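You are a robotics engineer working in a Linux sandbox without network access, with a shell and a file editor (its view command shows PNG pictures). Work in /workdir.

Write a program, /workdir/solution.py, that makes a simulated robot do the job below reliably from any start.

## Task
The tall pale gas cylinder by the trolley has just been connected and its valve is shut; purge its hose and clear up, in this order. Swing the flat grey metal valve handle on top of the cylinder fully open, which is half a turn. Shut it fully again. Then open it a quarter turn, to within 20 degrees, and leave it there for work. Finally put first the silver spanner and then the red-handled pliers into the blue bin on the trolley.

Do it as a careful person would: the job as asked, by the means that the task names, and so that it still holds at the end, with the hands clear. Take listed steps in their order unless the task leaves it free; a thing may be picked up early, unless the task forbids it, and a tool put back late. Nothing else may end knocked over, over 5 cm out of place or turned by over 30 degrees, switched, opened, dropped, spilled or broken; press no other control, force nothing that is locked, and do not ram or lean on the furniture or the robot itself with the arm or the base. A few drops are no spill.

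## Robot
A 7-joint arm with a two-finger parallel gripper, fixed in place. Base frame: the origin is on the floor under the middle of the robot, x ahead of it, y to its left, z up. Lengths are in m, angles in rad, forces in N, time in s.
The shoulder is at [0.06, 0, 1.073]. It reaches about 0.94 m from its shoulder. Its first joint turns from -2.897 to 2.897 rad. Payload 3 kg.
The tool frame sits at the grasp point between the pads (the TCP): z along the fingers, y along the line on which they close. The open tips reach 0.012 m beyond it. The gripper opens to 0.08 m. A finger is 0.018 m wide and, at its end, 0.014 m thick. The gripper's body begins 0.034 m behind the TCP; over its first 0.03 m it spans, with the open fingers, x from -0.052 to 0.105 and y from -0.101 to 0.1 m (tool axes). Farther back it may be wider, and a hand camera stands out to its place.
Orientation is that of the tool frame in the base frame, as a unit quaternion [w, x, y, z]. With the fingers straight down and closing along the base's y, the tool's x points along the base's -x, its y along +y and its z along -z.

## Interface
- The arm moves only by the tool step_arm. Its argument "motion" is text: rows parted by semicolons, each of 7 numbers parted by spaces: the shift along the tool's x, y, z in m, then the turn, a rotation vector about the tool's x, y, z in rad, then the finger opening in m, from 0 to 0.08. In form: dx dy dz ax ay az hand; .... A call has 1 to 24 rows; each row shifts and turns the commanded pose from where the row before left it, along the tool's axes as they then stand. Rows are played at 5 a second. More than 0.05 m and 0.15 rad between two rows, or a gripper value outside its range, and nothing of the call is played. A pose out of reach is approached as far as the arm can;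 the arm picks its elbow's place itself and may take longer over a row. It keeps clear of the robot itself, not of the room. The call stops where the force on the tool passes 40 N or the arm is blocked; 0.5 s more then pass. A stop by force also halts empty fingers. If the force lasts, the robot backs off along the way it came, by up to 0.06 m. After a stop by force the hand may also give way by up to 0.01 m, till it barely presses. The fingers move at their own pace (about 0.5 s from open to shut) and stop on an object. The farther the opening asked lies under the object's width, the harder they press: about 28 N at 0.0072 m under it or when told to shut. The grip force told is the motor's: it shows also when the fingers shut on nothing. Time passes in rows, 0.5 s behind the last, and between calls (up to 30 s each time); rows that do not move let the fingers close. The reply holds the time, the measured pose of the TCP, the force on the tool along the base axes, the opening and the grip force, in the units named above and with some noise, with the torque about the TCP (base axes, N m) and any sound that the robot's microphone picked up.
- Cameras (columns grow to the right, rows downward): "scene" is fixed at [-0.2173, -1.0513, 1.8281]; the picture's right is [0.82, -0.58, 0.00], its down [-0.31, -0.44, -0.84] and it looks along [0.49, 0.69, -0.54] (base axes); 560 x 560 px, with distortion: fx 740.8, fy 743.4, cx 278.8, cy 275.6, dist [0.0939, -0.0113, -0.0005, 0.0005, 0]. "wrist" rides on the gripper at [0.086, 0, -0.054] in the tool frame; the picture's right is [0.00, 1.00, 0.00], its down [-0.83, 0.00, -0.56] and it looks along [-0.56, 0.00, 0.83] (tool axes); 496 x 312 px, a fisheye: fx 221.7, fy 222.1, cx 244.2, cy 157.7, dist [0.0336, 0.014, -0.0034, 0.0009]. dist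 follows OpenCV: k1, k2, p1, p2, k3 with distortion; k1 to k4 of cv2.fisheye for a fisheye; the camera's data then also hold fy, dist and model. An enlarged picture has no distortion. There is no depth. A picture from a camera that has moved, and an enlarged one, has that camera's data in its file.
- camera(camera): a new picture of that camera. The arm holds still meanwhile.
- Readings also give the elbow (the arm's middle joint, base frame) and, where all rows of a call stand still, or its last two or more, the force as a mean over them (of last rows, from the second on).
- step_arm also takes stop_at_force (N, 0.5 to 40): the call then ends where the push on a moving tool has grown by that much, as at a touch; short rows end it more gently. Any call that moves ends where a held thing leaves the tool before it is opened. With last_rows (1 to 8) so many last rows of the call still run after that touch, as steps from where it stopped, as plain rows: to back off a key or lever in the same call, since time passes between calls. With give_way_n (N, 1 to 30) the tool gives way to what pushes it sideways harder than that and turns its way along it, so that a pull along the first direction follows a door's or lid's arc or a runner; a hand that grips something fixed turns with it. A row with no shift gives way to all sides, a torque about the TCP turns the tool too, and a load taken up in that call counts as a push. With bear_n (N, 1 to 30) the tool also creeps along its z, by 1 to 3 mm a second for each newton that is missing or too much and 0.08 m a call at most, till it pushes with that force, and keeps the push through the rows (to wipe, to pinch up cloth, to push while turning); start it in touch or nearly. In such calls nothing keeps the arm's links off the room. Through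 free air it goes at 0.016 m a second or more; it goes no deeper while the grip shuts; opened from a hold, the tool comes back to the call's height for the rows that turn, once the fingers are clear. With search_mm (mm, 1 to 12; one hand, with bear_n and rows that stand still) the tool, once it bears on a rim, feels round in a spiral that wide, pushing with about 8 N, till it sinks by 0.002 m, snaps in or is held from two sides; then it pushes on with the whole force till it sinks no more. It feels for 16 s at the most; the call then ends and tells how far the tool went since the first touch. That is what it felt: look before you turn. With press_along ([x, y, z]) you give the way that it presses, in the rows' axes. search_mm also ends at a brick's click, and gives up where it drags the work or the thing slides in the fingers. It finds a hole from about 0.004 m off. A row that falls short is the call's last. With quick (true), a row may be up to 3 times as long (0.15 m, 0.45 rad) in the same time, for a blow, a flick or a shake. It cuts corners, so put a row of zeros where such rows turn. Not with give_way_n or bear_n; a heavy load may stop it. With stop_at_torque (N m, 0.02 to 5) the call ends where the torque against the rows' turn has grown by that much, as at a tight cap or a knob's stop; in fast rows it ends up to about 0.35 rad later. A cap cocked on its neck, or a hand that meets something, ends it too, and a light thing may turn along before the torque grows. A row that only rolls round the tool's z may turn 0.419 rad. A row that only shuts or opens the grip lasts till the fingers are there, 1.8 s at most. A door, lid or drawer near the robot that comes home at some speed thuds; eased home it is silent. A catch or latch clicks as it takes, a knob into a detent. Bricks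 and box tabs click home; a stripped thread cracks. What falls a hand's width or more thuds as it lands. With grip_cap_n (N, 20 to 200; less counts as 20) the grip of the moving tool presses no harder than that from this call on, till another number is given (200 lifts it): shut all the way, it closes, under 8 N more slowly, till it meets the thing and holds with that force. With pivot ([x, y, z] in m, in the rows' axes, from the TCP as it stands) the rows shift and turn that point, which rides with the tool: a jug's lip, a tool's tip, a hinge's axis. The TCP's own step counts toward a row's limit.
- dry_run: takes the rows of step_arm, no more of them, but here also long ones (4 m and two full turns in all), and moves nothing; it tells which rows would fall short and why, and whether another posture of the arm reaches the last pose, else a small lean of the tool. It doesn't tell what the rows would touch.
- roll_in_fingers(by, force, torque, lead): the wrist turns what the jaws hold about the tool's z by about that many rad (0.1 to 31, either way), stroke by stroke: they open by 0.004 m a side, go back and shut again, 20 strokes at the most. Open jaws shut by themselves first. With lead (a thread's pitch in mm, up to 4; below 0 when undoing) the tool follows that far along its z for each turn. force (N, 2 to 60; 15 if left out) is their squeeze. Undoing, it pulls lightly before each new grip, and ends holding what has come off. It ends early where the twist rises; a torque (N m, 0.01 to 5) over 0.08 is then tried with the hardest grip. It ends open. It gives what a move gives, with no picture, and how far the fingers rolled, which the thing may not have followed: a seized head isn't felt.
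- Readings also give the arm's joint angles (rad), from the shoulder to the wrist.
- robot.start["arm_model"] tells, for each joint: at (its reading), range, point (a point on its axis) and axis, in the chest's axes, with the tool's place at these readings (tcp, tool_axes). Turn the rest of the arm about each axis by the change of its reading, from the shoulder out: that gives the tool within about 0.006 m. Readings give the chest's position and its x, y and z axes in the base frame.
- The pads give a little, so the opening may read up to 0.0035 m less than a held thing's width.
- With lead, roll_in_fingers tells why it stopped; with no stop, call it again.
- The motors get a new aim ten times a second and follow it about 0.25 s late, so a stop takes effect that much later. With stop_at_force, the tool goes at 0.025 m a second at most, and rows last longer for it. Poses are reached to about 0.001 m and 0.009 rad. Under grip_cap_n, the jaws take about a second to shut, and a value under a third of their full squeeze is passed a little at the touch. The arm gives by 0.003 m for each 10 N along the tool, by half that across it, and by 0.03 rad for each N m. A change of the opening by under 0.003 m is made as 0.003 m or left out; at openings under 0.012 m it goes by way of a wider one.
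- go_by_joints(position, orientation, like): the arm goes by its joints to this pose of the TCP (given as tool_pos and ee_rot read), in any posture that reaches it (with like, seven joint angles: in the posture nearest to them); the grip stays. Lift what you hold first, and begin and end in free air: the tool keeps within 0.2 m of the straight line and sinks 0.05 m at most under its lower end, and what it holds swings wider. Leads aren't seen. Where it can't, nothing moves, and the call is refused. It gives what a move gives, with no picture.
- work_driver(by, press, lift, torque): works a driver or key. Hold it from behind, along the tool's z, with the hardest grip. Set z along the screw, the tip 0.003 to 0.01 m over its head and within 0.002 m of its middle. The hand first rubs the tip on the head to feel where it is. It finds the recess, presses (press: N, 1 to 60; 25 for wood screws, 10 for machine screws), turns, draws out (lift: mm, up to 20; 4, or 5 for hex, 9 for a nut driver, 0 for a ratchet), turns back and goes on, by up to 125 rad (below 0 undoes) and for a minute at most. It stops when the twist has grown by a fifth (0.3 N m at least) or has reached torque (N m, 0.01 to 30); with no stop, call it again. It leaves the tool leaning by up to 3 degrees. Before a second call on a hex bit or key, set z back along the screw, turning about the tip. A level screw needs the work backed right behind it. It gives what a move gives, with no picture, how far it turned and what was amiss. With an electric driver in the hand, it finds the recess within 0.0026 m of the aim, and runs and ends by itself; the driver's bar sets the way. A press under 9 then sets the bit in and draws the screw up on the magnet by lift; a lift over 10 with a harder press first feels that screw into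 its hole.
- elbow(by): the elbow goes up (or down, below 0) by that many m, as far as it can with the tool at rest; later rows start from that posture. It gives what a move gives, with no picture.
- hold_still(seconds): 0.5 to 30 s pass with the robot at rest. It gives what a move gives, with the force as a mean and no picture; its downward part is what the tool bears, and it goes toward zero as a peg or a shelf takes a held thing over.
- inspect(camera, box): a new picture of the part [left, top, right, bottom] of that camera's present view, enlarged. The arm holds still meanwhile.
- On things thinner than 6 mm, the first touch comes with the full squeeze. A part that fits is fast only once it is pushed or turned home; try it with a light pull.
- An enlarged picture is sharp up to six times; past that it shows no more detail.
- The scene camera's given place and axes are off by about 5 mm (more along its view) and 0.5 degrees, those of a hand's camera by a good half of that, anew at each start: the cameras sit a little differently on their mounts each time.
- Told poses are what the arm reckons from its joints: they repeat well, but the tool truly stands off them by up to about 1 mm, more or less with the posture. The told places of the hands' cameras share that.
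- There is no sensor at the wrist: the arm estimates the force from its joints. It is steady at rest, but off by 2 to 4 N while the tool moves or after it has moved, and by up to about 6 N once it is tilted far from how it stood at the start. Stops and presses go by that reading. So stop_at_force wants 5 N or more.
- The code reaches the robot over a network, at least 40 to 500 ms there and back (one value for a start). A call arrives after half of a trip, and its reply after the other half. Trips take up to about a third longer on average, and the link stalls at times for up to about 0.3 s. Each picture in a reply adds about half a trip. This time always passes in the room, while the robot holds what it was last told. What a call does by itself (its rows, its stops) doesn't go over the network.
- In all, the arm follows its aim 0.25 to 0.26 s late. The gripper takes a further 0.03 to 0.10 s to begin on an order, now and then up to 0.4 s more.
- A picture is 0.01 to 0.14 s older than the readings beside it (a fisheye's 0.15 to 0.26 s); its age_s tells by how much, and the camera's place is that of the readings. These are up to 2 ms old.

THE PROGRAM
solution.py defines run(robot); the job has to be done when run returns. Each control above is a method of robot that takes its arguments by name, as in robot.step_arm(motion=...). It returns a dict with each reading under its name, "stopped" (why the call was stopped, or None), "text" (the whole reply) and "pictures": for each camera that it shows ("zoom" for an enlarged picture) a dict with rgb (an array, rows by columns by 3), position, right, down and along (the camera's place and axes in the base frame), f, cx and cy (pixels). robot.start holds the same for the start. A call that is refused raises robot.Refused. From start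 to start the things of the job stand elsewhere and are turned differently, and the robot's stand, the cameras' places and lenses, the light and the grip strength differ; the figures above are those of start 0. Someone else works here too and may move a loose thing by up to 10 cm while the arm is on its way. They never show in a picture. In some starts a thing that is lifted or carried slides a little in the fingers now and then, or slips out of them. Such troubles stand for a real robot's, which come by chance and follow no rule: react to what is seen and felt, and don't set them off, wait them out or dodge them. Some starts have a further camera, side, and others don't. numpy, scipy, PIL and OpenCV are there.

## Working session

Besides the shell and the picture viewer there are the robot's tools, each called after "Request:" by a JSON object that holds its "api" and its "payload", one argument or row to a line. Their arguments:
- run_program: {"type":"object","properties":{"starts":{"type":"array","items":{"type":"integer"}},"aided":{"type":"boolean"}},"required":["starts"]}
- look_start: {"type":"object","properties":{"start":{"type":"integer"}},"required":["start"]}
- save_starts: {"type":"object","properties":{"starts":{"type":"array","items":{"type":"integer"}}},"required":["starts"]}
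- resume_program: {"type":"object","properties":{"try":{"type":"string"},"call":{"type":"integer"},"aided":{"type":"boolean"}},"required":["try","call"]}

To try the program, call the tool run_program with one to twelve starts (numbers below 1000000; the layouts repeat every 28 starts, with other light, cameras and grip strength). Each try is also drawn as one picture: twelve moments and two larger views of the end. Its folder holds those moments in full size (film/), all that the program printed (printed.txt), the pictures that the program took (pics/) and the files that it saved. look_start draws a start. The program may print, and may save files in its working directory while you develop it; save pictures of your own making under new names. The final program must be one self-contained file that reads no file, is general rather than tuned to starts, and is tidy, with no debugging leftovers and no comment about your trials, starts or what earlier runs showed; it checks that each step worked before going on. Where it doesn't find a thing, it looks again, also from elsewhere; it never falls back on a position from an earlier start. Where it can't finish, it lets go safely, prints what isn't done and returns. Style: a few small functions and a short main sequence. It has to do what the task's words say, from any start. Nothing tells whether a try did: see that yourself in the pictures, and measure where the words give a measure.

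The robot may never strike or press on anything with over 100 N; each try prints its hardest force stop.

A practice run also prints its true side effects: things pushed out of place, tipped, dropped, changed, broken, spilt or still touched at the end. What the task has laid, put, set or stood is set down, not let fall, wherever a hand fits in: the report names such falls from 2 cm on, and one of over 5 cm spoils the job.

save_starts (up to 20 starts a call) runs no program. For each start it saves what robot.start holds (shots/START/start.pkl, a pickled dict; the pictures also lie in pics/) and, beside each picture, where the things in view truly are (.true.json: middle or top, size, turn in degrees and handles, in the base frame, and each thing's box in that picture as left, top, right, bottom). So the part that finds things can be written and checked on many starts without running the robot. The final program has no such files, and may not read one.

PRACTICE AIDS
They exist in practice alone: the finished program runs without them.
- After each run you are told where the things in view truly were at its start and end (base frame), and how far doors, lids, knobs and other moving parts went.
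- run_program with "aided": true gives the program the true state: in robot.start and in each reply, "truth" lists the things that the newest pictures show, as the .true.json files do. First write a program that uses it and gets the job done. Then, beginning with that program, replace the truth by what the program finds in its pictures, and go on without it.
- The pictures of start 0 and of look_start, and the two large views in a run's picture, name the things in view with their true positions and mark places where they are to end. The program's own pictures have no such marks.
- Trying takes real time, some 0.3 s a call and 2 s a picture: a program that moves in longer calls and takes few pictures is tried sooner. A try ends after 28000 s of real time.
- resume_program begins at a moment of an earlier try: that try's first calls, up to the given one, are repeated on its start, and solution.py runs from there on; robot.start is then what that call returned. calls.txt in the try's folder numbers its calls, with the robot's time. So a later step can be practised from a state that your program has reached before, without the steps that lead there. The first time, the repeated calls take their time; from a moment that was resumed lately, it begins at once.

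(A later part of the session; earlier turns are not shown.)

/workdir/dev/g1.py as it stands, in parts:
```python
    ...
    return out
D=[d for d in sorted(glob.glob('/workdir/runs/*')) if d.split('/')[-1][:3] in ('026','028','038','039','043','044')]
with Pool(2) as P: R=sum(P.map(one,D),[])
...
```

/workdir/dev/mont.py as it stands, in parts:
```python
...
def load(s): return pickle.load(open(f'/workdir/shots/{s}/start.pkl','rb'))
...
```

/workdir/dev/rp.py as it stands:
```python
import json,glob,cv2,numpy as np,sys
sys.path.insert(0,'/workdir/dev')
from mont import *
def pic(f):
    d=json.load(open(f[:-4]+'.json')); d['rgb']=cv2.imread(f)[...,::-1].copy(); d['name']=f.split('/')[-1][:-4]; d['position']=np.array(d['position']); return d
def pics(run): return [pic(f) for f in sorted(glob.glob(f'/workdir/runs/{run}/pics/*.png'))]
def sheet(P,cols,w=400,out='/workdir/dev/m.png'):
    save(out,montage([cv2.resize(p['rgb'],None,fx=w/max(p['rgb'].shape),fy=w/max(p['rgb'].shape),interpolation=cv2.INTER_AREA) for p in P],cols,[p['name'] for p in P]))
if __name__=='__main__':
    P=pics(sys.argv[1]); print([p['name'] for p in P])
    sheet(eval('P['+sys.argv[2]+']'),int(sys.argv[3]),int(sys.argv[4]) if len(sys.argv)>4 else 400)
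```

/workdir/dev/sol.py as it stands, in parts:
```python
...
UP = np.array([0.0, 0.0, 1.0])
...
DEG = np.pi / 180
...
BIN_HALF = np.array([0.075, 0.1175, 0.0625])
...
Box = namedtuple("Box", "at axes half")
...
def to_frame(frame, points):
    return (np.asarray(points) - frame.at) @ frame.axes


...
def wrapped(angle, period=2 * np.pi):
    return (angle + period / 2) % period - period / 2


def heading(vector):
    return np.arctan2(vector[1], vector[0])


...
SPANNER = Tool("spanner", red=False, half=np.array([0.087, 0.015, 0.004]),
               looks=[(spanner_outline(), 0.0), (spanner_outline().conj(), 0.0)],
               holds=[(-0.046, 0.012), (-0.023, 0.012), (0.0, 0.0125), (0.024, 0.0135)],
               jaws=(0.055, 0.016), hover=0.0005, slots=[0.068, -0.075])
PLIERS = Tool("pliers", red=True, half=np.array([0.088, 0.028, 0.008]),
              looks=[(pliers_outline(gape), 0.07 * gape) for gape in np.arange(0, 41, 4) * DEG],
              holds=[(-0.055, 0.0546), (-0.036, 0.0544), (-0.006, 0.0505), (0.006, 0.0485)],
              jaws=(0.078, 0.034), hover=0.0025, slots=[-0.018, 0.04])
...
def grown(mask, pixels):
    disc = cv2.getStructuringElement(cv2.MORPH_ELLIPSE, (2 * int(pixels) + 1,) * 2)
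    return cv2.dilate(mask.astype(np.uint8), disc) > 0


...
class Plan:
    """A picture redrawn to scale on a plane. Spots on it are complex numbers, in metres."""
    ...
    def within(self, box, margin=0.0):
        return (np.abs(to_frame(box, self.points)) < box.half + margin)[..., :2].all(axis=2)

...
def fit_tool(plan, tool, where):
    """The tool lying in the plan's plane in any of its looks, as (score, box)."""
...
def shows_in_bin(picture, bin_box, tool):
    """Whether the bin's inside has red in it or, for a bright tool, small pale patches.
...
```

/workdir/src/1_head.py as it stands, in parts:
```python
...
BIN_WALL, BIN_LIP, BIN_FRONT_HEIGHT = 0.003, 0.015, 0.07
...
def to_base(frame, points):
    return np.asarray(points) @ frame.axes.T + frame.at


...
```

View /workdir/runs/045_start139/film.png

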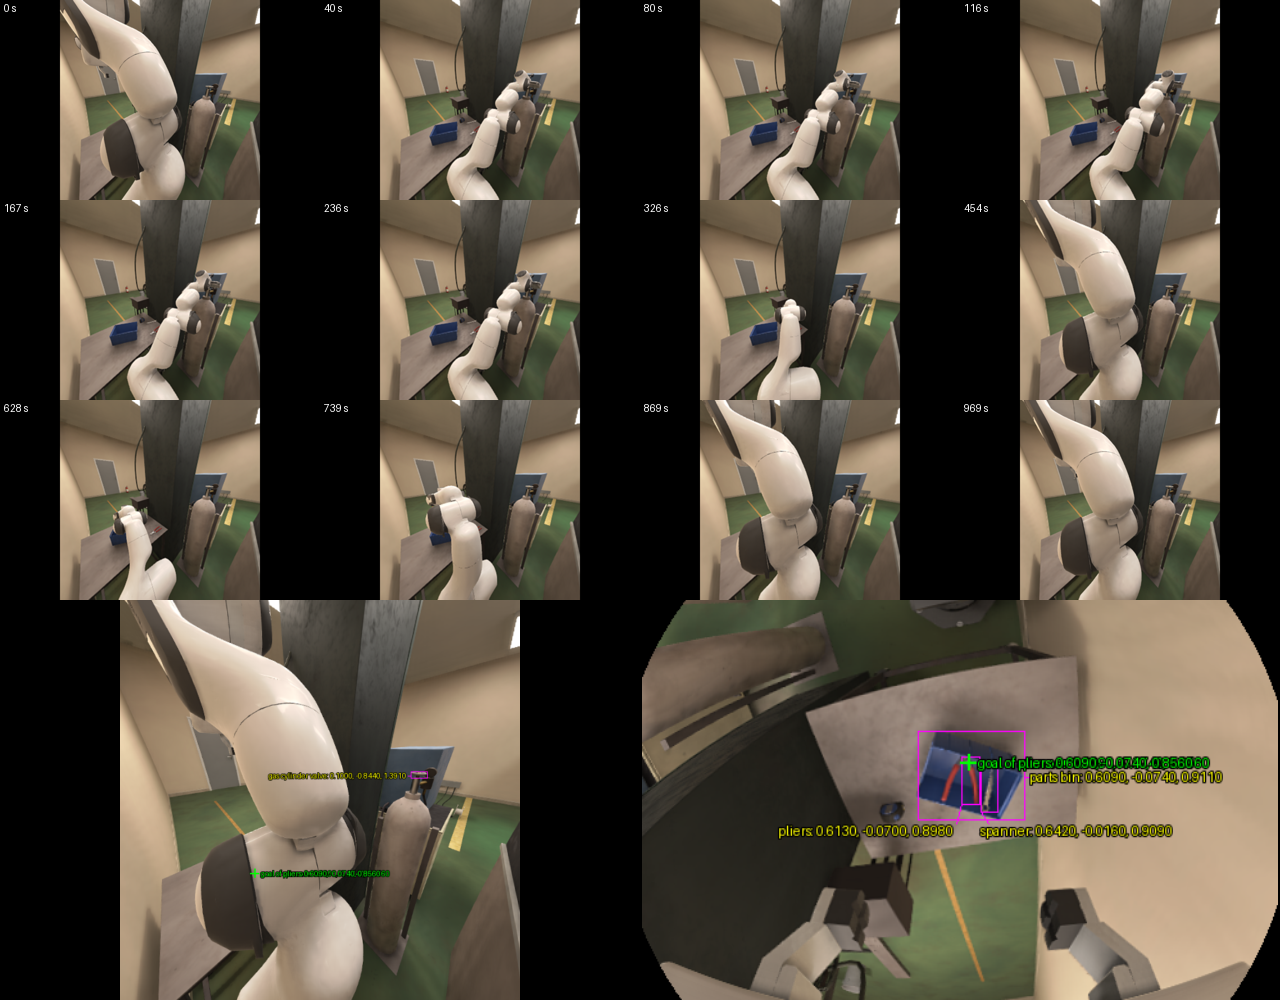

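Request:
{"api": "run_program", "payload": {
  "starts": [147,148,149,150,151,152,153,154,155,156,157,158]
}}

```text
start 147: the program ran to its end; ended at 615 s after 263 calls; force stops 0; side effects: none; picture: runs/046_start147/film.png
truly, at the start (base frame, m): gas cylinder valve middle [0.632, -0.42, 1.391], turned to 0.0 degrees (shut 0.0, open 180.0); spanner middle [0.406, 0.131, 0.853], turned -80.0 degrees; parts bin middle [0.306, 0.457, 0.911], turned 13.0 degrees; pliers middle [0.484, 0.231, 0.857], turned 156.0 degrees
truly, at the end (base frame, m): gas cylinder valve middle [0.632, -0.42, 1.391], turned to 90.8 degrees (shut 0.0, open 180.0); spanner middle [0.286, 0.521, 0.909], turned -166.0 degrees; parts bin middle [0.302, 0.458, 0.911], turned 15.0 degrees; pliers middle [0.307, 0.448, 0.909], turned -164.0 degrees
truly, parts that move: gas cylinder valve turns from 0 (shut) to 180 (open) degrees: 0 at the start, 0 to 180 on the way, 90.8 at the end

start 148: the program ran to its end; ended at 579 s after 264 calls; force stops 1, the hardest at 40 N; side effects: none; picture: runs/046_start148/film.png
truly, at the start (base frame, m): gas cylinder valve middle [0.632, -0.42, 1.391], turned to 0.0 degrees (shut 0.0, open 180.0); spanner middle [0.704, 0.257, 0.853], turned -29.0 degrees; parts bin middle [0.412, 0.64, 0.911], turned -109.0 degrees; pliers middle [0.313, 0.344, 0.857], turned 101.0 degrees
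truly, at the end (base frame, m): gas cylinder valve middle [0.632, -0.42, 1.391], turned to 89.6 degrees (shut 0.0, open 180.0); spanner middle [0.474, 0.611, 0.909], turned -107.0 degrees; parts bin middle [0.411, 0.633, 0.911], turned -111.0 degrees; pliers middle [0.389, 0.644, 0.909], turned -110.0 degrees
truly, parts that move: gas cylinder valve turns from 0 (shut) to 180 (open) degrees: 0 at the start, 0 to 180 on the way, 89.6 at the end

start 149: the program ran to its end; ended at 649 s after 300 calls; force stops 0; side effects: none; picture: runs/046_start149/film.png
truly, at the start (base frame, m): gas cylinder valve middle [0.632, -0.42, 1.391], turned to 0.0 degrees (shut 0.0, open 180.0); spanner middle [0.573, 0.247, 0.853], turned -27.0 degrees; parts bin middle [0.252, 0.45, 0.911], turned 17.0 degrees; pliers middle [0.505, 0.114, 0.857], turned 56.0 degrees
truly, at the end (base frame, m): gas cylinder valve middle [0.632, -0.42, 1.391], turned to 89.7 degrees (shut 0.0, open 180.0); spanner middle [0.235, 0.516, 0.909], turned -162.0 degrees; parts bin middle [0.254, 0.451, 0.911], turned 17.0 degrees; pliers middle [0.26, 0.426, 0.909], turned 19.0 degrees
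truly, parts that move: gas cylinder valve turns from 0 (shut) to 180 (open) degrees: 0 at the start, 0 to 180 on the way, 89.7 at the end

start 150: the program ran to its end; ended at 723 s after 299 calls; force stops 0; side effects: none; picture: runs/046_start150/film.png
truly, at the start (base frame, m): gas cylinder valve middle [0.632, -0.491, 1.391], turned to 0.0 degrees (shut 0.0, open 180.0); spanner middle [0.491, -0.004, 0.853], turned -45.0 degrees; parts bin middle [0.385, 0.477, 0.911], turned -50.0 degrees; pliers middle [0.441, 0.139, 0.857], turned 49.0 degrees
truly, at the end (base frame, m): gas cylinder valve middle [0.632, -0.491, 1.391], turned to 88.6 degrees (shut 0.0, open 180.0); spanner middle [0.439, 0.521, 0.909], turned 130.0 degrees; parts bin middle [0.385, 0.477, 0.911], turned -50.0 degrees; pliers middle [0.379, 0.47, 0.909], turned 131.0 degrees
truly, parts that move: gas cylinder valve turns from 0 (shut) to 180 (open) degrees: 0 at the start, 0 to 180 on the way, 88.6 at the end

start 151: the program ran to its end; ended at 661 s after 313 calls; force stops 0; side effects: none; picture: runs/046_start151/film.png
truly, at the start (base frame, m): gas cylinder valve middle [0.668, -0.456, 1.391], turned to 0.0 degrees (shut 0.0, open 180.0); spanner middle [0.651, 0.245, 0.853], turned -14.0 degrees; parts bin middle [0.499, 0.537, 0.911], turned 65.0 degrees; pliers middle [0.412, 0.339, 0.857], turned 119.0 degrees
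truly, at the end (base frame, m): gas cylinder valve middle [0.668, -0.456, 1.391], turned to 89.8 degrees (shut 0.0, open 180.0); spanner middle [0.434, 0.559, 0.909], turned -114.0 degrees; parts bin middle [0.494, 0.532, 0.911], turned 67.0 degrees; pliers middle [0.502, 0.531, 0.909], turned -113.0 degrees
truly, parts that move: gas cylinder valve turns from 0 (shut) to 180 (open) degrees: 0 at the start, 0 to 180 on the way, 89.8 at the end

start 152: the program ran to its end; ended at 624 s after 275 calls; force stops 0; side effects: none; picture: runs/046_start152/film.png
truly, at the start (base frame, m): gas cylinder valve middle [0.703, -0.42, 1.391], turned to 0.0 degrees (shut 0.0, open 180.0); spanner middle [0.566, 0.044, 0.853], turned 152.0 degrees; parts bin middle [0.258, 0.445, 0.911], turned 158.0 degrees; pliers middle [0.38, 0.108, 0.857], turned -142.0 degrees
truly, at the end (base frame, m): gas cylinder valve middle [0.703, -0.42, 1.391], turned to 89.5 degrees (shut 0.0, open 180.0); spanner middle [0.233, 0.382, 0.909], turned -21.0 degrees; parts bin middle [0.26, 0.445, 0.911], turned 157.0 degrees; pliers middle [0.261, 0.453, 0.909], turned -21.0 degrees
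truly, parts that move: gas cylinder valve turns from 0 (shut) to 180 (open) degrees: 0 at the start, 0 to 180 on the way, 89.5 at the end

start 153: the program ran to its end; ended at 840 s after 356 calls; force stops 0; side effects: none; picture: runs/046_start153/film.png
truly, at the start (base frame, m): gas cylinder valve middle [0.668, -0.456, 1.391], turned to 0.0 degrees (shut 0.0, open 180.0); spanner middle [0.703, 0.218, 0.853], turned 133.0 degrees; parts bin middle [0.534, 0.424, 0.911], turned 28.0 degrees; pliers middle [0.53, 0.082, 0.857], turned 126.0 degrees
truly, at the end (base frame, m): gas cylinder valve middle [0.668, -0.456, 1.391], turned to 89.9 degrees (shut 0.0, open 180.0); spanner middle [0.501, 0.481, 0.909], turned -152.0 degrees; parts bin middle [0.531, 0.421, 0.911], turned 27.0 degrees; pliers middle [0.536, 0.414, 0.909], turned -152.0 degrees
truly, parts that move: gas cylinder valve turns from 0 (shut) to 180 (open) degrees: 0 at the start, 0 to 180 on the way, 89.9 at the end

start 154: the program ran to its end; ended at 572 s after 280 calls; force stops 1, the hardest at 40 N; side effects: none; picture: runs/046_start154/film.png
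truly, at the start (base frame, m): gas cylinder valve middle [0.597, -0.456, 1.391], turned to 0.0 degrees (shut 0.0, open 180.0); spanner middle [0.619, 0.175, 0.853], turned 82.0 degrees; parts bin middle [0.339, 0.536, 0.911], turned -25.0 degrees; pliers middle [0.478, 0.231, 0.857], turned 44.0 degrees
truly, at the end (base frame, m): gas cylinder valve middle [0.597, -0.456, 1.391], turned to 87.2 degrees (shut 0.0, open 180.0); spanner middle [0.365, 0.597, 0.909], turned 154.0 degrees; parts bin middle [0.334, 0.538, 0.911], turned -27.0 degrees; pliers middle [0.333, 0.53, 0.909], turned 155.0 degrees
truly, parts that move: gas cylinder valve turns from 0 (shut) to 180 (open) degrees: 0 at the start, 0 to 180 on the way, 87.2 at the end

start 155: the program ran to its end; ended at 600 s after 277 calls; force stops 0; side effects: none; picture: runs/046_start155/film.png
truly, at the start (base frame, m): gas cylinder valve middle [0.632, -0.42, 1.391], turned to 0.0 degrees (shut 0.0, open 180.0); spanner middle [0.461, 0.137, 0.853], turned -40.0 degrees; parts bin middle [0.21, 0.549, 0.911], turned -164.0 degrees; pliers middle [0.375, 0.031, 0.857], turned 109.0 degrees
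truly, at the end (base frame, m): gas cylinder valve middle [0.632, -0.42, 1.391], turned to 90.0 degrees (shut 0.0, open 180.0); spanner middle [0.229, 0.486, 0.909], turned 16.0 degrees; parts bin middle [0.212, 0.552, 0.911], turned -165.0 degrees; pliers middle [0.209, 0.557, 0.909], turned 18.0 degrees
truly, parts that move: gas cylinder valve turns from 0 (shut) to 180 (open) degrees: 0 at the start, 0 to 180 on the way, 90 at the end

start 156: the program ran to its end; ended at 493 s after 245 calls; force stops 0; side effects: none; picture: runs/046_start156/film.png
truly, at the start (base frame, m): gas cylinder valve middle [0.703, -0.42, 1.391], turned to 0.0 degrees (shut 0.0, open 180.0); spanner middle [0.594, 0.069, 0.853], turned -18.0 degrees; parts bin middle [0.244, 0.274, 0.911], turned -2.0 degrees; pliers middle [0.435, -0.006, 0.857], turned -37.0 degrees
truly, at the end (base frame, m): gas cylinder valve middle [0.703, -0.42, 1.391], turned to 89.2 degrees (shut 0.0, open 180.0); spanner middle [0.246, 0.342, 0.909], turned 0.0 degrees; parts bin middle [0.245, 0.274, 0.911], turned -1.0 degrees; pliers middle [0.243, 0.246, 0.909], turned 1.0 degrees
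truly, parts that move: gas cylinder valve turns from 0 (shut) to 180 (open) degrees: 0 at the start, 0 to 180 on the way, 89.2 at the end

start 157: the program ran to its end; ended at 647 s after 270 calls; force stops 0; side effects: none; picture: runs/046_start157/film.png
truly, at the start (base frame, m): gas cylinder valve middle [0.668, -0.456, 1.391], turned to 0.0 degrees (shut 0.0, open 180.0); spanner middle [0.687, 0.159, 0.853], turned -65.0 degrees; parts bin middle [0.477, 0.496, 0.911], turned -3.0 degrees; pliers middle [0.451, 0.136, 0.857], turned -60.0 degrees
truly, at the end (base frame, m): gas cylinder valve middle [0.668, -0.456, 1.391], turned to 89.4 degrees (shut 0.0, open 180.0); spanner middle [0.488, 0.562, 0.916], turned 177.0 degrees; parts bin middle [0.477, 0.496, 0.911], turned -3.0 degrees; pliers middle [0.478, 0.486, 0.909], turned 177.0 degrees
truly, parts that move: gas cylinder valve turns from 0 (shut) to 180 (open) degrees: 0 at the start, 0 to 180 on the way, 89.4 at the end

start 158: the program ran to its end; ended at 679 s after 304 calls; force stops 1, the hardest at 40 N; side effects: none; picture: runs/046_start158/film.png
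truly, at the start (base frame, m): gas cylinder valve middle [0.703, -0.42, 1.391], turned to 0.0 degrees (shut 0.0, open 180.0); spanner middle [0.591, 0.187, 0.853], turned -52.0 degrees; parts bin middle [0.285, 0.383, 0.911], turned -155.0 degrees; pliers middle [0.474, 0.115, 0.857], turned -39.0 degrees
truly, at the end (base frame, m): gas cylinder valve middle [0.703, -0.42, 1.391], turned to 89.7 degrees (shut 0.0, open 180.0); spanner middle [0.32, 0.327, 0.909], turned 24.0 degrees; parts bin middle [0.294, 0.388, 0.911], turned -156.0 degrees; pliers middle [0.289, 0.394, 0.909], turned 25.0 degrees
truly, parts that move: gas cylinder valve turns from 0 (shut) to 180 (open) degrees: 0 at the start, 0 to 180 on the way, 89.7 at the end
```

```bash
cd /workdir; cat runs/046_*/printed.txt
```

```text
(no output)
```

Request:
{"api": "run_program", "payload": {
  "starts": [159,160,161,162,163]
}}

```text
start 159: the program ran to its end; ended at 496 s after 239 calls; force stops 0; side effects: none; picture: runs/047_start159/film.png
truly, at the start (base frame, m): gas cylinder valve middle [0.703, -0.42, 1.391], turned to 0.0 degrees (shut 0.0, open 180.0); spanner middle [0.629, 0.307, 0.853], turned -68.0 degrees; parts bin middle [0.489, 0.551, 0.911], turned 160.0 degrees; pliers middle [0.551, 0.198, 0.857], turned 135.0 degrees
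truly, at the end (base frame, m): gas cylinder valve middle [0.703, -0.42, 1.391], turned to 90.2 degrees (shut 0.0, open 180.0); spanner middle [0.464, 0.487, 0.909], turned -18.0 degrees; parts bin middle [0.488, 0.551, 0.911], turned 160.0 degrees; pliers middle [0.489, 0.559, 0.909], turned -19.0 degrees
truly, parts that move: gas cylinder valve turns from 0 (shut) to 180 (open) degrees: 0 at the start, 0 to 180 on the way, 90.2 at the end

start 160: the program ran to its end; ended at 468 s after 239 calls; force stops 0; side effects: none; picture: runs/047_start160/film.png
truly, at the start (base frame, m): gas cylinder valve middle [0.668, -0.456, 1.391], turned to 0.0 degrees (shut 0.0, open 180.0); spanner middle [0.53, 0.15, 0.853], turned 9.0 degrees; parts bin middle [0.338, 0.356, 0.911], turned 48.0 degrees; pliers middle [0.505, -0.051, 0.857], turned -60.0 degrees
truly, at the end (base frame, m): gas cylinder valve middle [0.668, -0.456, 1.391], turned to 89.6 degrees (shut 0.0, open 180.0); spanner middle [0.288, 0.402, 0.909], turned 49.0 degrees; parts bin middle [0.34, 0.357, 0.911], turned 48.0 degrees; pliers middle [0.358, 0.338, 0.909], turned 48.0 degrees
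truly, parts that move: gas cylinder valve turns from 0 (shut) to 180 (open) degrees: 0 at the start, 0 to 180 on the way, 89.6 at the end

start 161: the program ran to its end; ended at 682 s after 288 calls; force stops 0; side effects: none; picture: runs/047_start161/film.png
truly, at the start (base frame, m): gas cylinder valve middle [0.668, -0.456, 1.391], turned to 0.0 degrees (shut 0.0, open 180.0); spanner middle [0.693, 0.219, 0.853], turned -42.0 degrees; parts bin middle [0.571, 0.503, 0.911], turned -27.0 degrees; pliers middle [0.519, 0.129, 0.857], turned -53.0 degrees
truly, at the end (base frame, m): gas cylinder valve middle [0.668, -0.456, 1.391], turned to 89.6 degrees (shut 0.0, open 180.0); spanner middle [0.601, 0.562, 0.909], turned 154.0 degrees; parts bin middle [0.571, 0.504, 0.911], turned -27.0 degrees; pliers middle [0.568, 0.494, 0.909], turned 154.0 degrees
truly, parts that move: gas cylinder valve turns from 0 (shut) to 180 (open) degrees: 0 at the start, 0 to 180 on the way, 89.6 at the end

start 162: the program ran to its end; ended at 726 s after 323 calls; force stops 0; side effects: none; picture: runs/047_start162/film.png
truly, at the start (base frame, m): gas cylinder valve middle [0.1, -0.844, 1.391], turned to 0.0 degrees (shut 0.0, open 180.0); spanner middle [0.292, -0.39, 0.853], turned 62.0 degrees; parts bin middle [0.62, -0.119, 0.911], turned 68.0 degrees; pliers middle [0.44, -0.371, 0.857], turned 88.0 degrees
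truly, at the end (base frame, m): gas cylinder valve middle [0.1, -0.844, 1.391], turned to 88.0 degrees (shut 0.0, open 180.0); spanner middle [0.526, -0.153, 0.976], turned -84.0 degrees; parts bin middle [0.62, -0.119, 0.911], turned 68.0 degrees; pliers middle [0.63, -0.121, 0.909], turned -112.0 degrees
truly, parts that move: gas cylinder valve turns from 0 (shut) to 180 (open) degrees: 0 at the start, 0 to 180 on the way, 88 at the end

start 163: the program ran to its end; ended at 702 s after 332 calls; force stops 0; side effects: none; picture: runs/047_start163/film.png
truly, at the start (base frame, m): gas cylinder valve middle [0.526, -0.456, 1.391], turned to 0.0 degrees (shut 0.0, open 180.0); spanner middle [0.373, 0.228, 0.853], turned 163.0 degrees; parts bin middle [0.161, 0.325, 0.911], turned -134.0 degrees; pliers middle [0.368, 0.092, 0.857], turned 134.0 degrees
truly, at the end (base frame, m): gas cylinder valve middle [0.526, -0.456, 1.391], turned to 89.2 degrees (shut 0.0, open 180.0); spanner middle [0.21, 0.28, 0.909], turned 45.0 degrees; parts bin middle [0.163, 0.329, 0.911], turned -135.0 degrees; pliers middle [0.157, 0.332, 0.909], turned 47.0 degrees
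truly, parts that move: gas cylinder valve turns from 0 (shut) to 180 (open) degrees: 0 at the start, 0 to 180 on the way, 89.2 at the end
```

```bash
cd /workdir/dev; cat ../runs/047_*/printed.txt; python - <<'E'
from rp import *
P=[]
for d in sorted(glob.glob('/workdir/runs/04[567]_*')):
    p=pic(sorted(glob.glob(d+'/pics/*_zoom.png'))[-1]); p['name']=d[-3:]; P.append(p)
sheet(P,6,250)
E
```

```text
(no output)
```

View /workdir/dev/m.png

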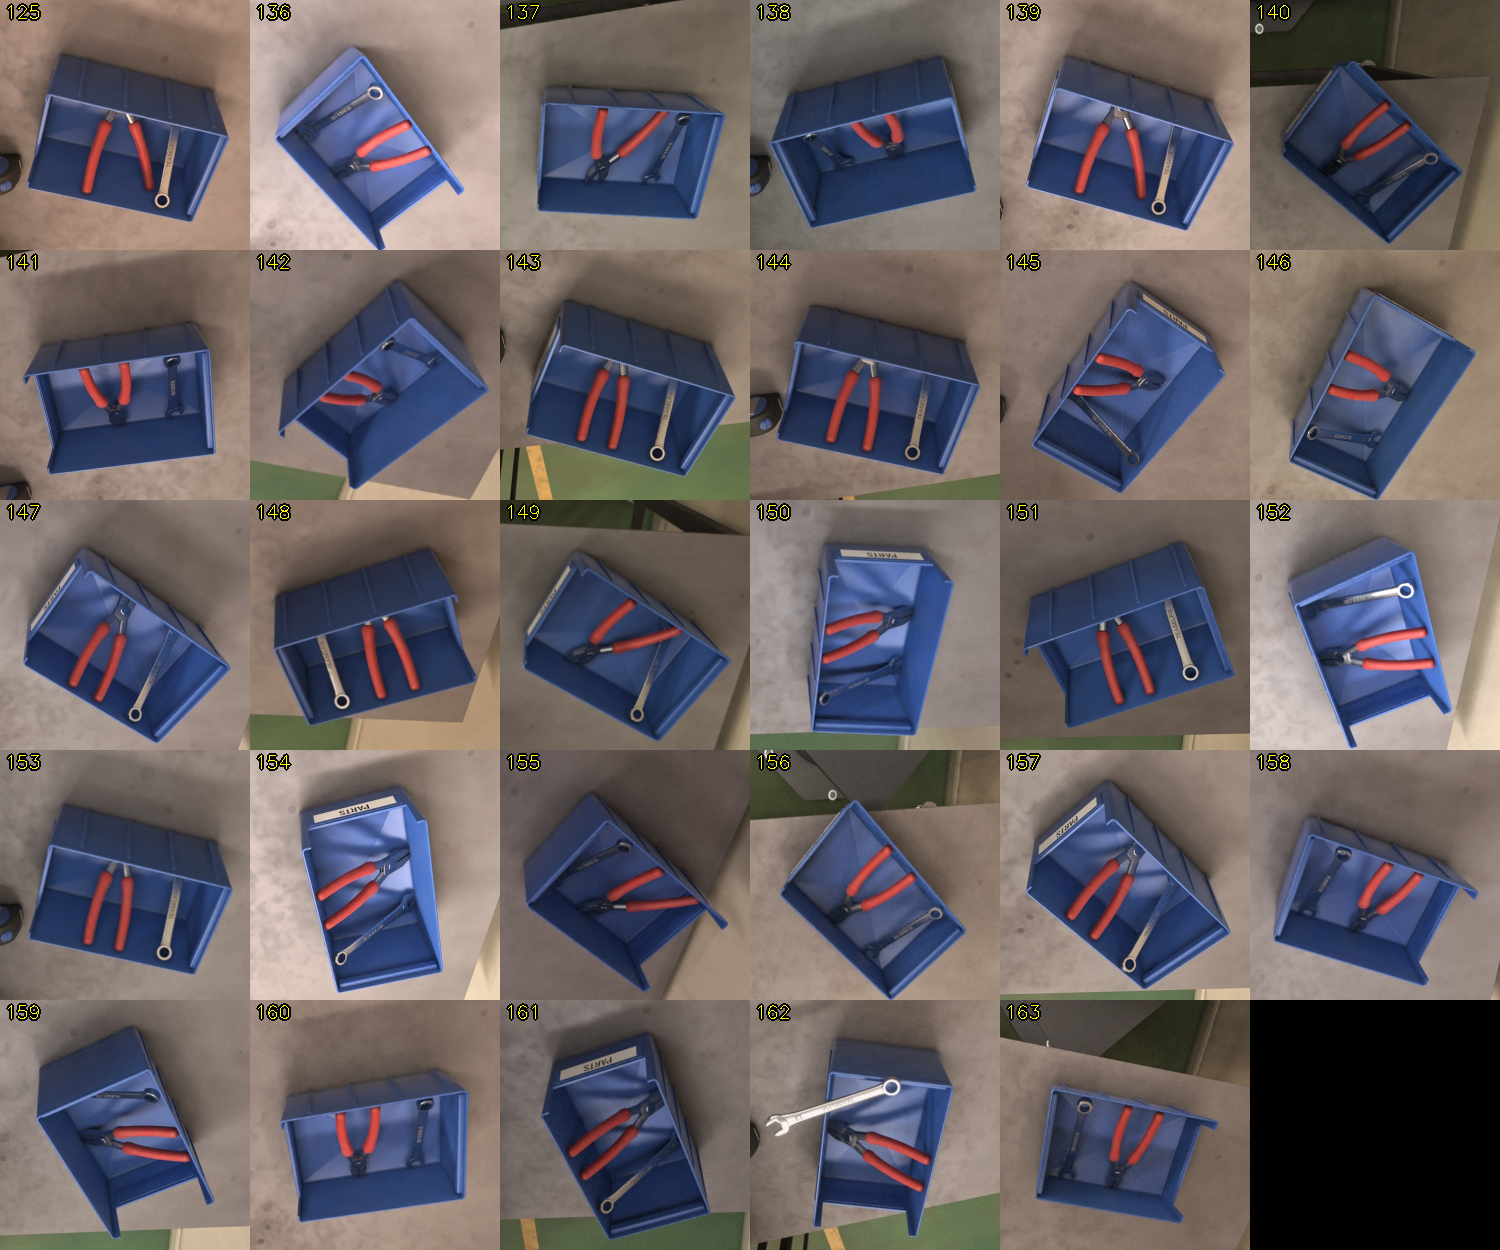

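```bash
cd /workdir; sed -n '140,330p' runs/047_start162/calls.txt | awk '{printf "%s:%s:%s ", $1,$2,substr($4,1,4)}'; echo; cd dev; python rp.py 047_start162 -36: 6 250
```

```text
140:257.7:step 141:259.5:step 142:262.9:step 143:264.7:step 144:265.9:hold 145:266.0:insp 146:267.6:step 147:269.8:step 148:273.0:go_b 149:278.1:go_b 150:279.2:hold 151:279.3:insp 152:284.4:hold 153:284.5:insp 154:293.7:hold 155:293.9:insp 156:300.2:step 157:303.0:go_b 158:305.2:go_b 159:307.3:go_b 160:310.3:step 161:311.4:hold 162:311.5:insp 163:316.8:step 164:317.9:hold 165:318.1:insp 166:320.8:step 167:326.2:step 168:327.5:step 169:328.3:step 170:329.1:step 171:330.9:step 172:333.9:step 173:335.6:step 174:342.5:go_b 175:344.3:go_b 176:345.9:go_b 177:351.4:step 178:353.6:step 179:358.7:step 180:360.4:step 181:362.2:step 182:365.2:step 183:368.8:go_b 184:369.9:hold 185:370.0:insp 186:372.7:hold 187:372.8:insp 188:377.1:hold 189:377.2:insp 190:386.6:hold 191:386.7:insp 192:392.0:step 193:394.8:go_b 194:399.6:go_b 195:401.9:go_b 196:405.1:step 197:406.2:hold 198:406.4:insp 199:412.3:step 200:413.4:hold 201:413.6:insp 202:416.1:step 203:421.5:step 204:422.7:step 205:423.5:step 206:424.3:step 207:426.1:step 208:427.9:step 209:429.5:step 210:431.3:step 211:433.2:step 212:437.9:go_b 213:439.1:hold 214:439.2:insp 215:441.9:hold 216:442.0:insp 217:446.1:hold 218:446.2:insp 219:455.5:hold 220:455.7:insp 221:461.3:step 222:464.1:go_b 223:468.9:go_b 224:471.3:go_b 225:474.5:step 226:475.6:hold 227:475.8:insp 228:482.0:step 229:483.1:hold 230:483.2:insp 231:485.8:step 232:491.2:step 233:492.6:step 234:493.4:step 235:494.2:step 236:496.0:step 237:499.1:step 238:500.7:step 239:502.4:go_b 240:508.0:go_b 241:509.7:step 242:511.5:step 243:512.3:step 244:515.1:go_b 245:516.2:hold 246:516.3:insp 247:519.1:hold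 248:519.2:insp 249:523.3:go_b 250:524.4:hold 251:524.5:insp 252:534.4:hold 253:534.5:insp 254:540.2:step 255:543.0:go_b 256:544.9:go_b 257:546.5:go_b 258:549.6:step 259:550.7:hold 260:550.8:insp 261:557.9:step 262:559.0:hold 263:559.2:insp 264:563.6:step 265:569.0:step 266:570.4:step 267:571.4:step 268:573.2:step 269:576.2:step 270:577.9:step 271:585.4:go_b 272:587.5:go_b 273:589.4:go_b 274:595.5:step 275:598.0:step 276:602.4:step 277:604.0:step 278:605.8:step 279:608.9:step 280:612.0:go_b 281:613.1:hold 282:613.3:insp 283:615.9:hold 284:616.0:insp 285:624.5:hold 286:624.6:insp 287:630.3:step 288:633.1:go_b 289:638.2:go_b 290:640.8:go_b 291:644.5:step 292:645.6:hold 293:645.8:insp 294:653.0:step 295:654.1:hold 296:654.2:insp 297:658.6:step 298:664.1:step 299:665.3:step 300:666.1:step 301:668.0:step 302:671.0:step 303:672.6:step 304:675.2:go_b 305:682.4:go_b 306:684.0:go_b 307:685.1:hold 308:685.3:insp 309:690.4:step 310:691.5:hold 311:691.7:insp 312:697.3:step 313:702.7:step 314:704.4:step 315:707.0:step 316:708.8:step 317:710.5:step 318:713.1:go_b 319:714.2:hold 320:714.3:insp 321:717.0:hold 322:717.2:insp 323:725.5:go_b 
['000_scene', '000_side', '000_wrist', '002_wrist', '006_zoom', '008_zoom', '013_zoom', '016_zoom', '019_zoom', '031_zoom', '039_zoom', '047_zoom', '055_zoom', '063_zoom', '071_zoom', '078_zoom', '086_zoom', '093_zoom', '100_zoom', '107_zoom', '115_zoom', '122_zoom', '129_zoom', '136_zoom', '143_zoom', '150_zoom', '157_zoom', '163_zoom', '170_zoom', '177_zoom', '184_zoom', '186_zoom', '189_zoom', '197_zoom', '200_zoom', '223_zoom', '225_zoom', '227_zoom', '230_zoom', '237_zoom', '241_zoom', '255_zoom', '257_zoom', '259_zoom', '261_zoom', '269_zoom', '272_zoom', '290_zoom', '292_zoom', '295_zoom', '297_zoom', '305_zoom', '308_zoom', '329_zoom', '331_zoom',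 '333_zoom', '341_zoom', '344_zoom', '357_zoom', '360_zoom', '370_zoom', '372_zoom']
```

View /workdir/dev/m.png

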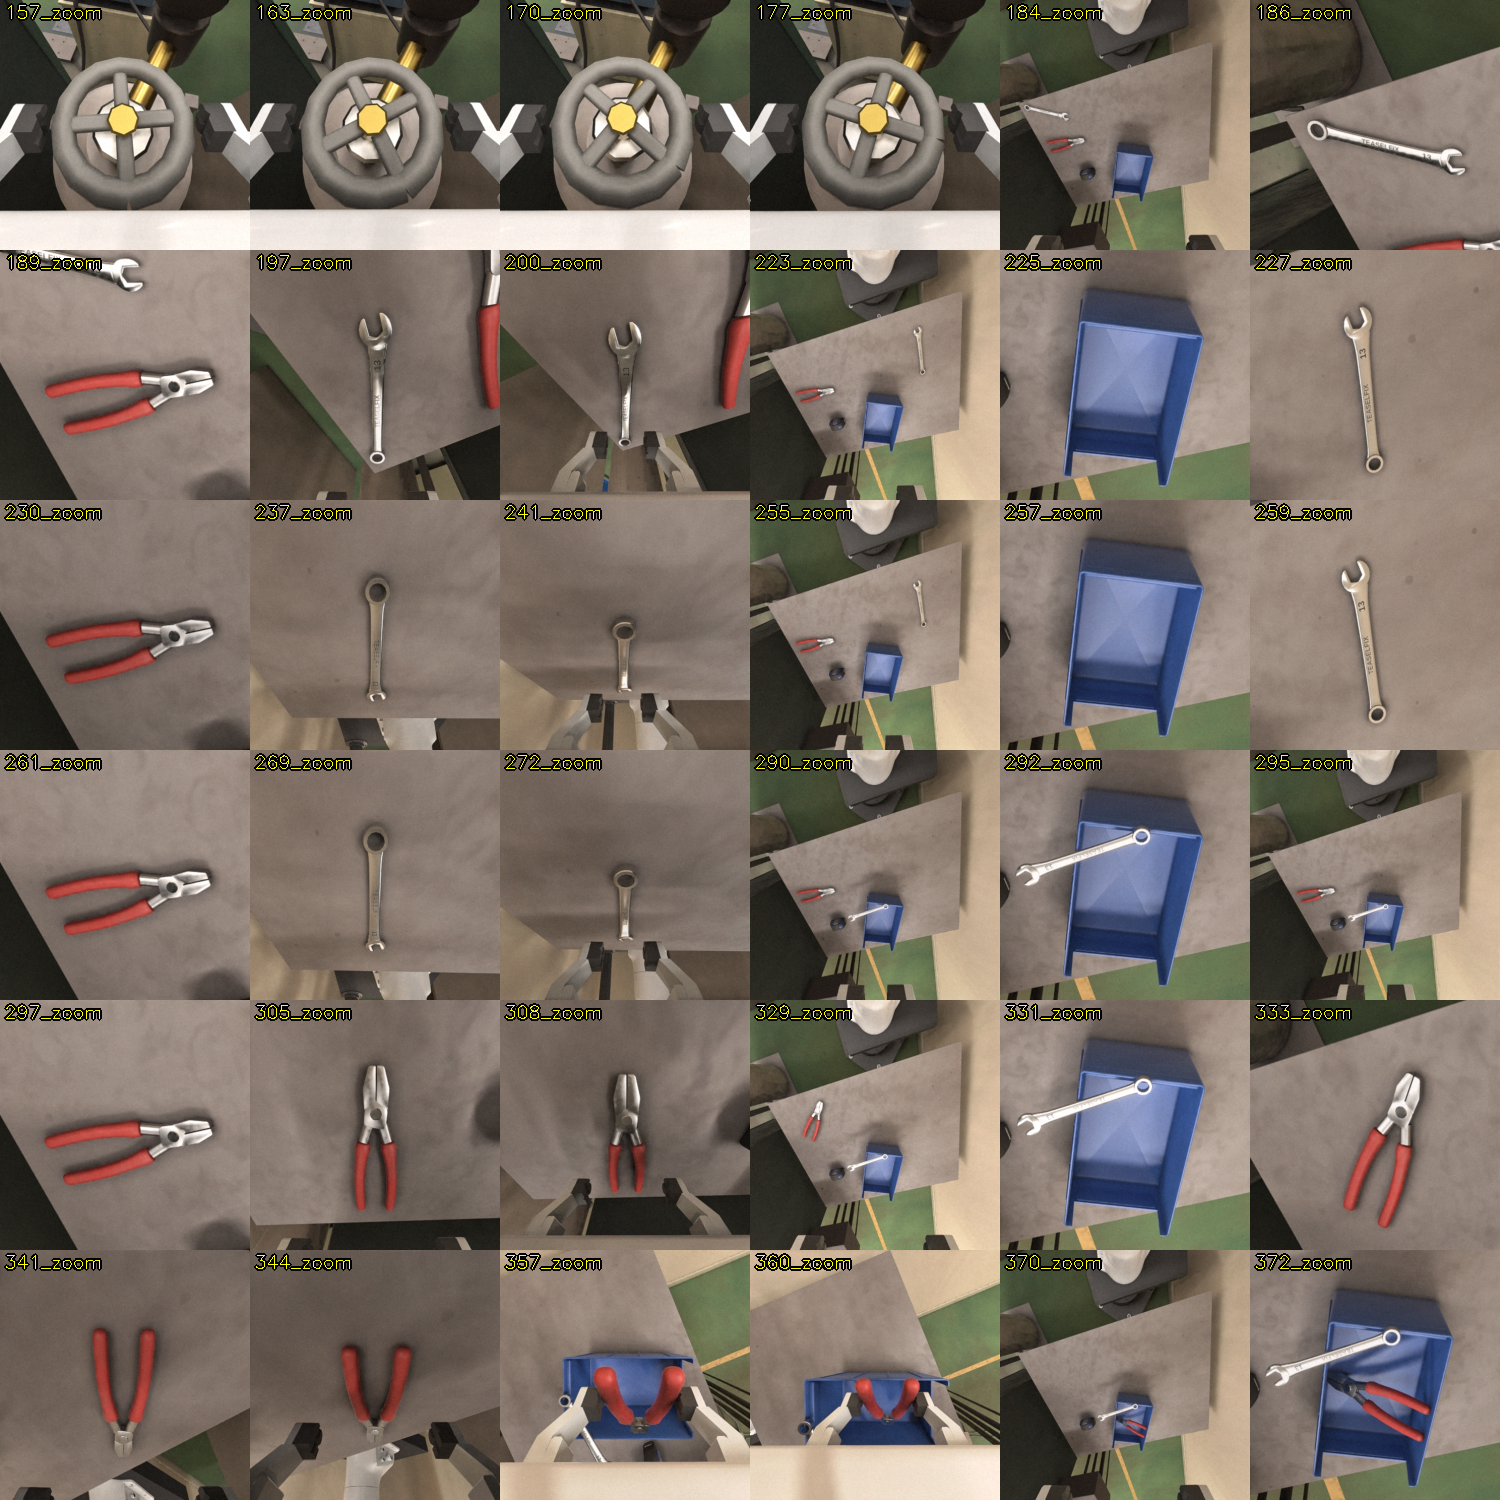

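```bash
cd /workdir/dev; sed -i "s/'043','044')/'043','044','045','046','047')/" g1.py; OMP_NUM_THREADS=1 python g1.py; cat > g4.py <<'E'
from rp import *
from sol import *
import pickle,time
from multiprocessing import Pool
cv2.setNumThreads(1)
R=[r for r in pickle.load(open('bins.pkl','rb')) if r[3]=='close']
J=[];seen=set()
for run,f,b,_,_ in R:
    p=pic(f); b=Box(*b)
    for k,t in enumerate((SPANNER,PLIERS)):
        if (run,k) not in seen and shows_in_bin(p,b,t): seen.add((run,k)); J.append((run,f,tuple(b),k))
def one(j):
    run,f,b,k=j; t=(SPANNER,PLIERS)[k]; b=Box(*b); reach=0.14
    plan=Plan(pic(f),b.at+(BIN_HALF+t.half)*UP,reach+0.1,step=0.0007+reach/350)
    plan.edges*=grown(~plan.blue,3)
    s,box=fit_tool(plan,t,plan.within(b,0.01))
    return run,k,round(float(s),2),to_frame(b,box.at).round(3).tolist(),round(float(wrapped(heading(box.axes[:,0])-heading(b.axes[:,0]))/DEG))
with Pool(2) as P: O=P.map(one,J)
for k in (0,1):
    print(k,sum(o[1]==k for o in O))
    for o in sorted((o for o in O if o[1]==k),key=lambda o:-o[2])[:10]: print('  ',o)
E
time OMP_NUM_THREADS=1 python g4.py
```

```text
439 101
0 88
   ('047_start162', 0, 0.66, [-0.067, 0.079, 0.066], -153)
   ('026_start64', 0, 0.5, [0.036, -0.058, 0.066], 0)
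   ('046_start148', 0, 0.5, [0.035, 0.055, 0.066], -3)
   ('043_start120', 0, 0.49, [0.038, 0.056, 0.066], -4)
   ('043_start123', 0, 0.49, [-0.035, 0.068, 0.066], 179)
   ('026_start67', 0, 0.48, [-0.034, -0.046, 0.066], 172)
   ('038_start59', 0, 0.48, [-0.033, 0.04, 0.066], -166)
   ('043_start115', 0, 0.47, [-0.031, 0.041, 0.066], -165)
   ('045_start125', 0, 0.47, [-0.033, 0.053, 0.066], -172)
   ('045_start143', 0, 0.47, [-0.032, 0.04, 0.066], -166)
1 87
   ('046_start153', 1, 0.64, [-0.036, -0.026, 0.07], -176)
   ('026_start64', 1, 0.62, [0.024, 0.028, 0.07], -3)
   ('043_start115', 1, 0.62, [-0.034, -0.039, 0.07], -168)
   ('043_start116', 1, 0.62, [-0.033, -0.025, 0.07], -178)
   ('043_start120', 1, 0.61, [0.038, -0.018, 0.07], -1)
   ('043_start123', 1, 0.61, [-0.037, -0.007, 0.07], 178)
   ('045_start143', 1, 0.61, [-0.039, -0.043, 0.07], -170)
   ('045_start144', 1, 0.61, [-0.033, -0.027, 0.07], -177)
   ('046_start151', 1, 0.61, [-0.038, -0.004, 0.07], 174)
   ('039_start111', 1, 0.6, [-0.033, -0.032, 0.07], -173)
real	3m52.075s
user	7m18.298s
sys	0m4.187s
```

```bash
cd /workdir/dev; cp -r ../src src_bak5; python - <<'E'
s=open('g4.py').read()
s=s.replace("    return run,k,round(float(s),2),","""    e=to_frame(b,to_base(box,[[t.half[0],0,0],[-t.half[0],0,0]]))
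    depth=np.minimum(BIN_HALF-[0,BIN_LIP,0]-e,BIN_HALF+e)[:,:2].min(axis=1).max()
    return run,k,round(float(s),2),round(float(depth),3),""")
s=s[:s.index("    for o in sorted")]+"    for o in sorted((o for o in O if o[1]==k and o[2]>0.33),key=lambda o:o[3])[:8]: print('  ',o)\n"
open('g4.py','w').write(s)
E
time OMP_NUM_THREADS=1 python g4.py
```

```text
0 88
   ('047_start162', 0, 0.66, -0.016, [-0.067, 0.079, 0.066], -153)
   ('047_start161', 0, 0.34, 0.016, [-0.014, 0.007, 0.066], -147)
   ('026_start60', 0, 0.41, 0.018, [-0.03, -0.065, 0.066], -179)
   ('038_start83', 0, 0.44, 0.018, [-0.028, 0.045, 0.066], -169)
   ('039_start101', 0, 0.38, 0.018, [-0.022, 0.021, 0.066], -156)
   ('039_start111', 0, 0.43, 0.018, [-0.029, 0.046, 0.066], -169)
   ('043_start116', 0, 0.44, 0.019, [-0.03, 0.052, 0.066], -172)
   ('044_start129', 0, 0.38, 0.019, [-0.023, 0.022, 0.066], -155)
1 87
   ('044_start131', 1, 0.35, -0.007, [0.017, 0.055, 0.07], 142)
   ('039_start103', 1, 0.35, -0.006, [0.021, 0.05, 0.07], 139)
   ('044_start134', 1, 0.42, -0.006, [0.0, 0.032, 0.07], 157)
   ('047_start159', 1, 0.34, -0.005, [0.017, 0.054, 0.07], 143)
   ('038_start80', 1, 0.34, -0.004, [-0.004, 0.02, 0.07], 160)
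   ('046_start154', 1, 0.37, -0.003, [-0.001, -0.062, 0.07], -154)
   ('038_start78', 1, 0.41, -0.002, [0.002, 0.028, 0.07], 155)
   ('044_start126', 1, 0.36, -0.002, [-0.003, -0.062, 0.07], -155)
real	4m3.246s
user	7m36.437s
sys	0m4.657s
```

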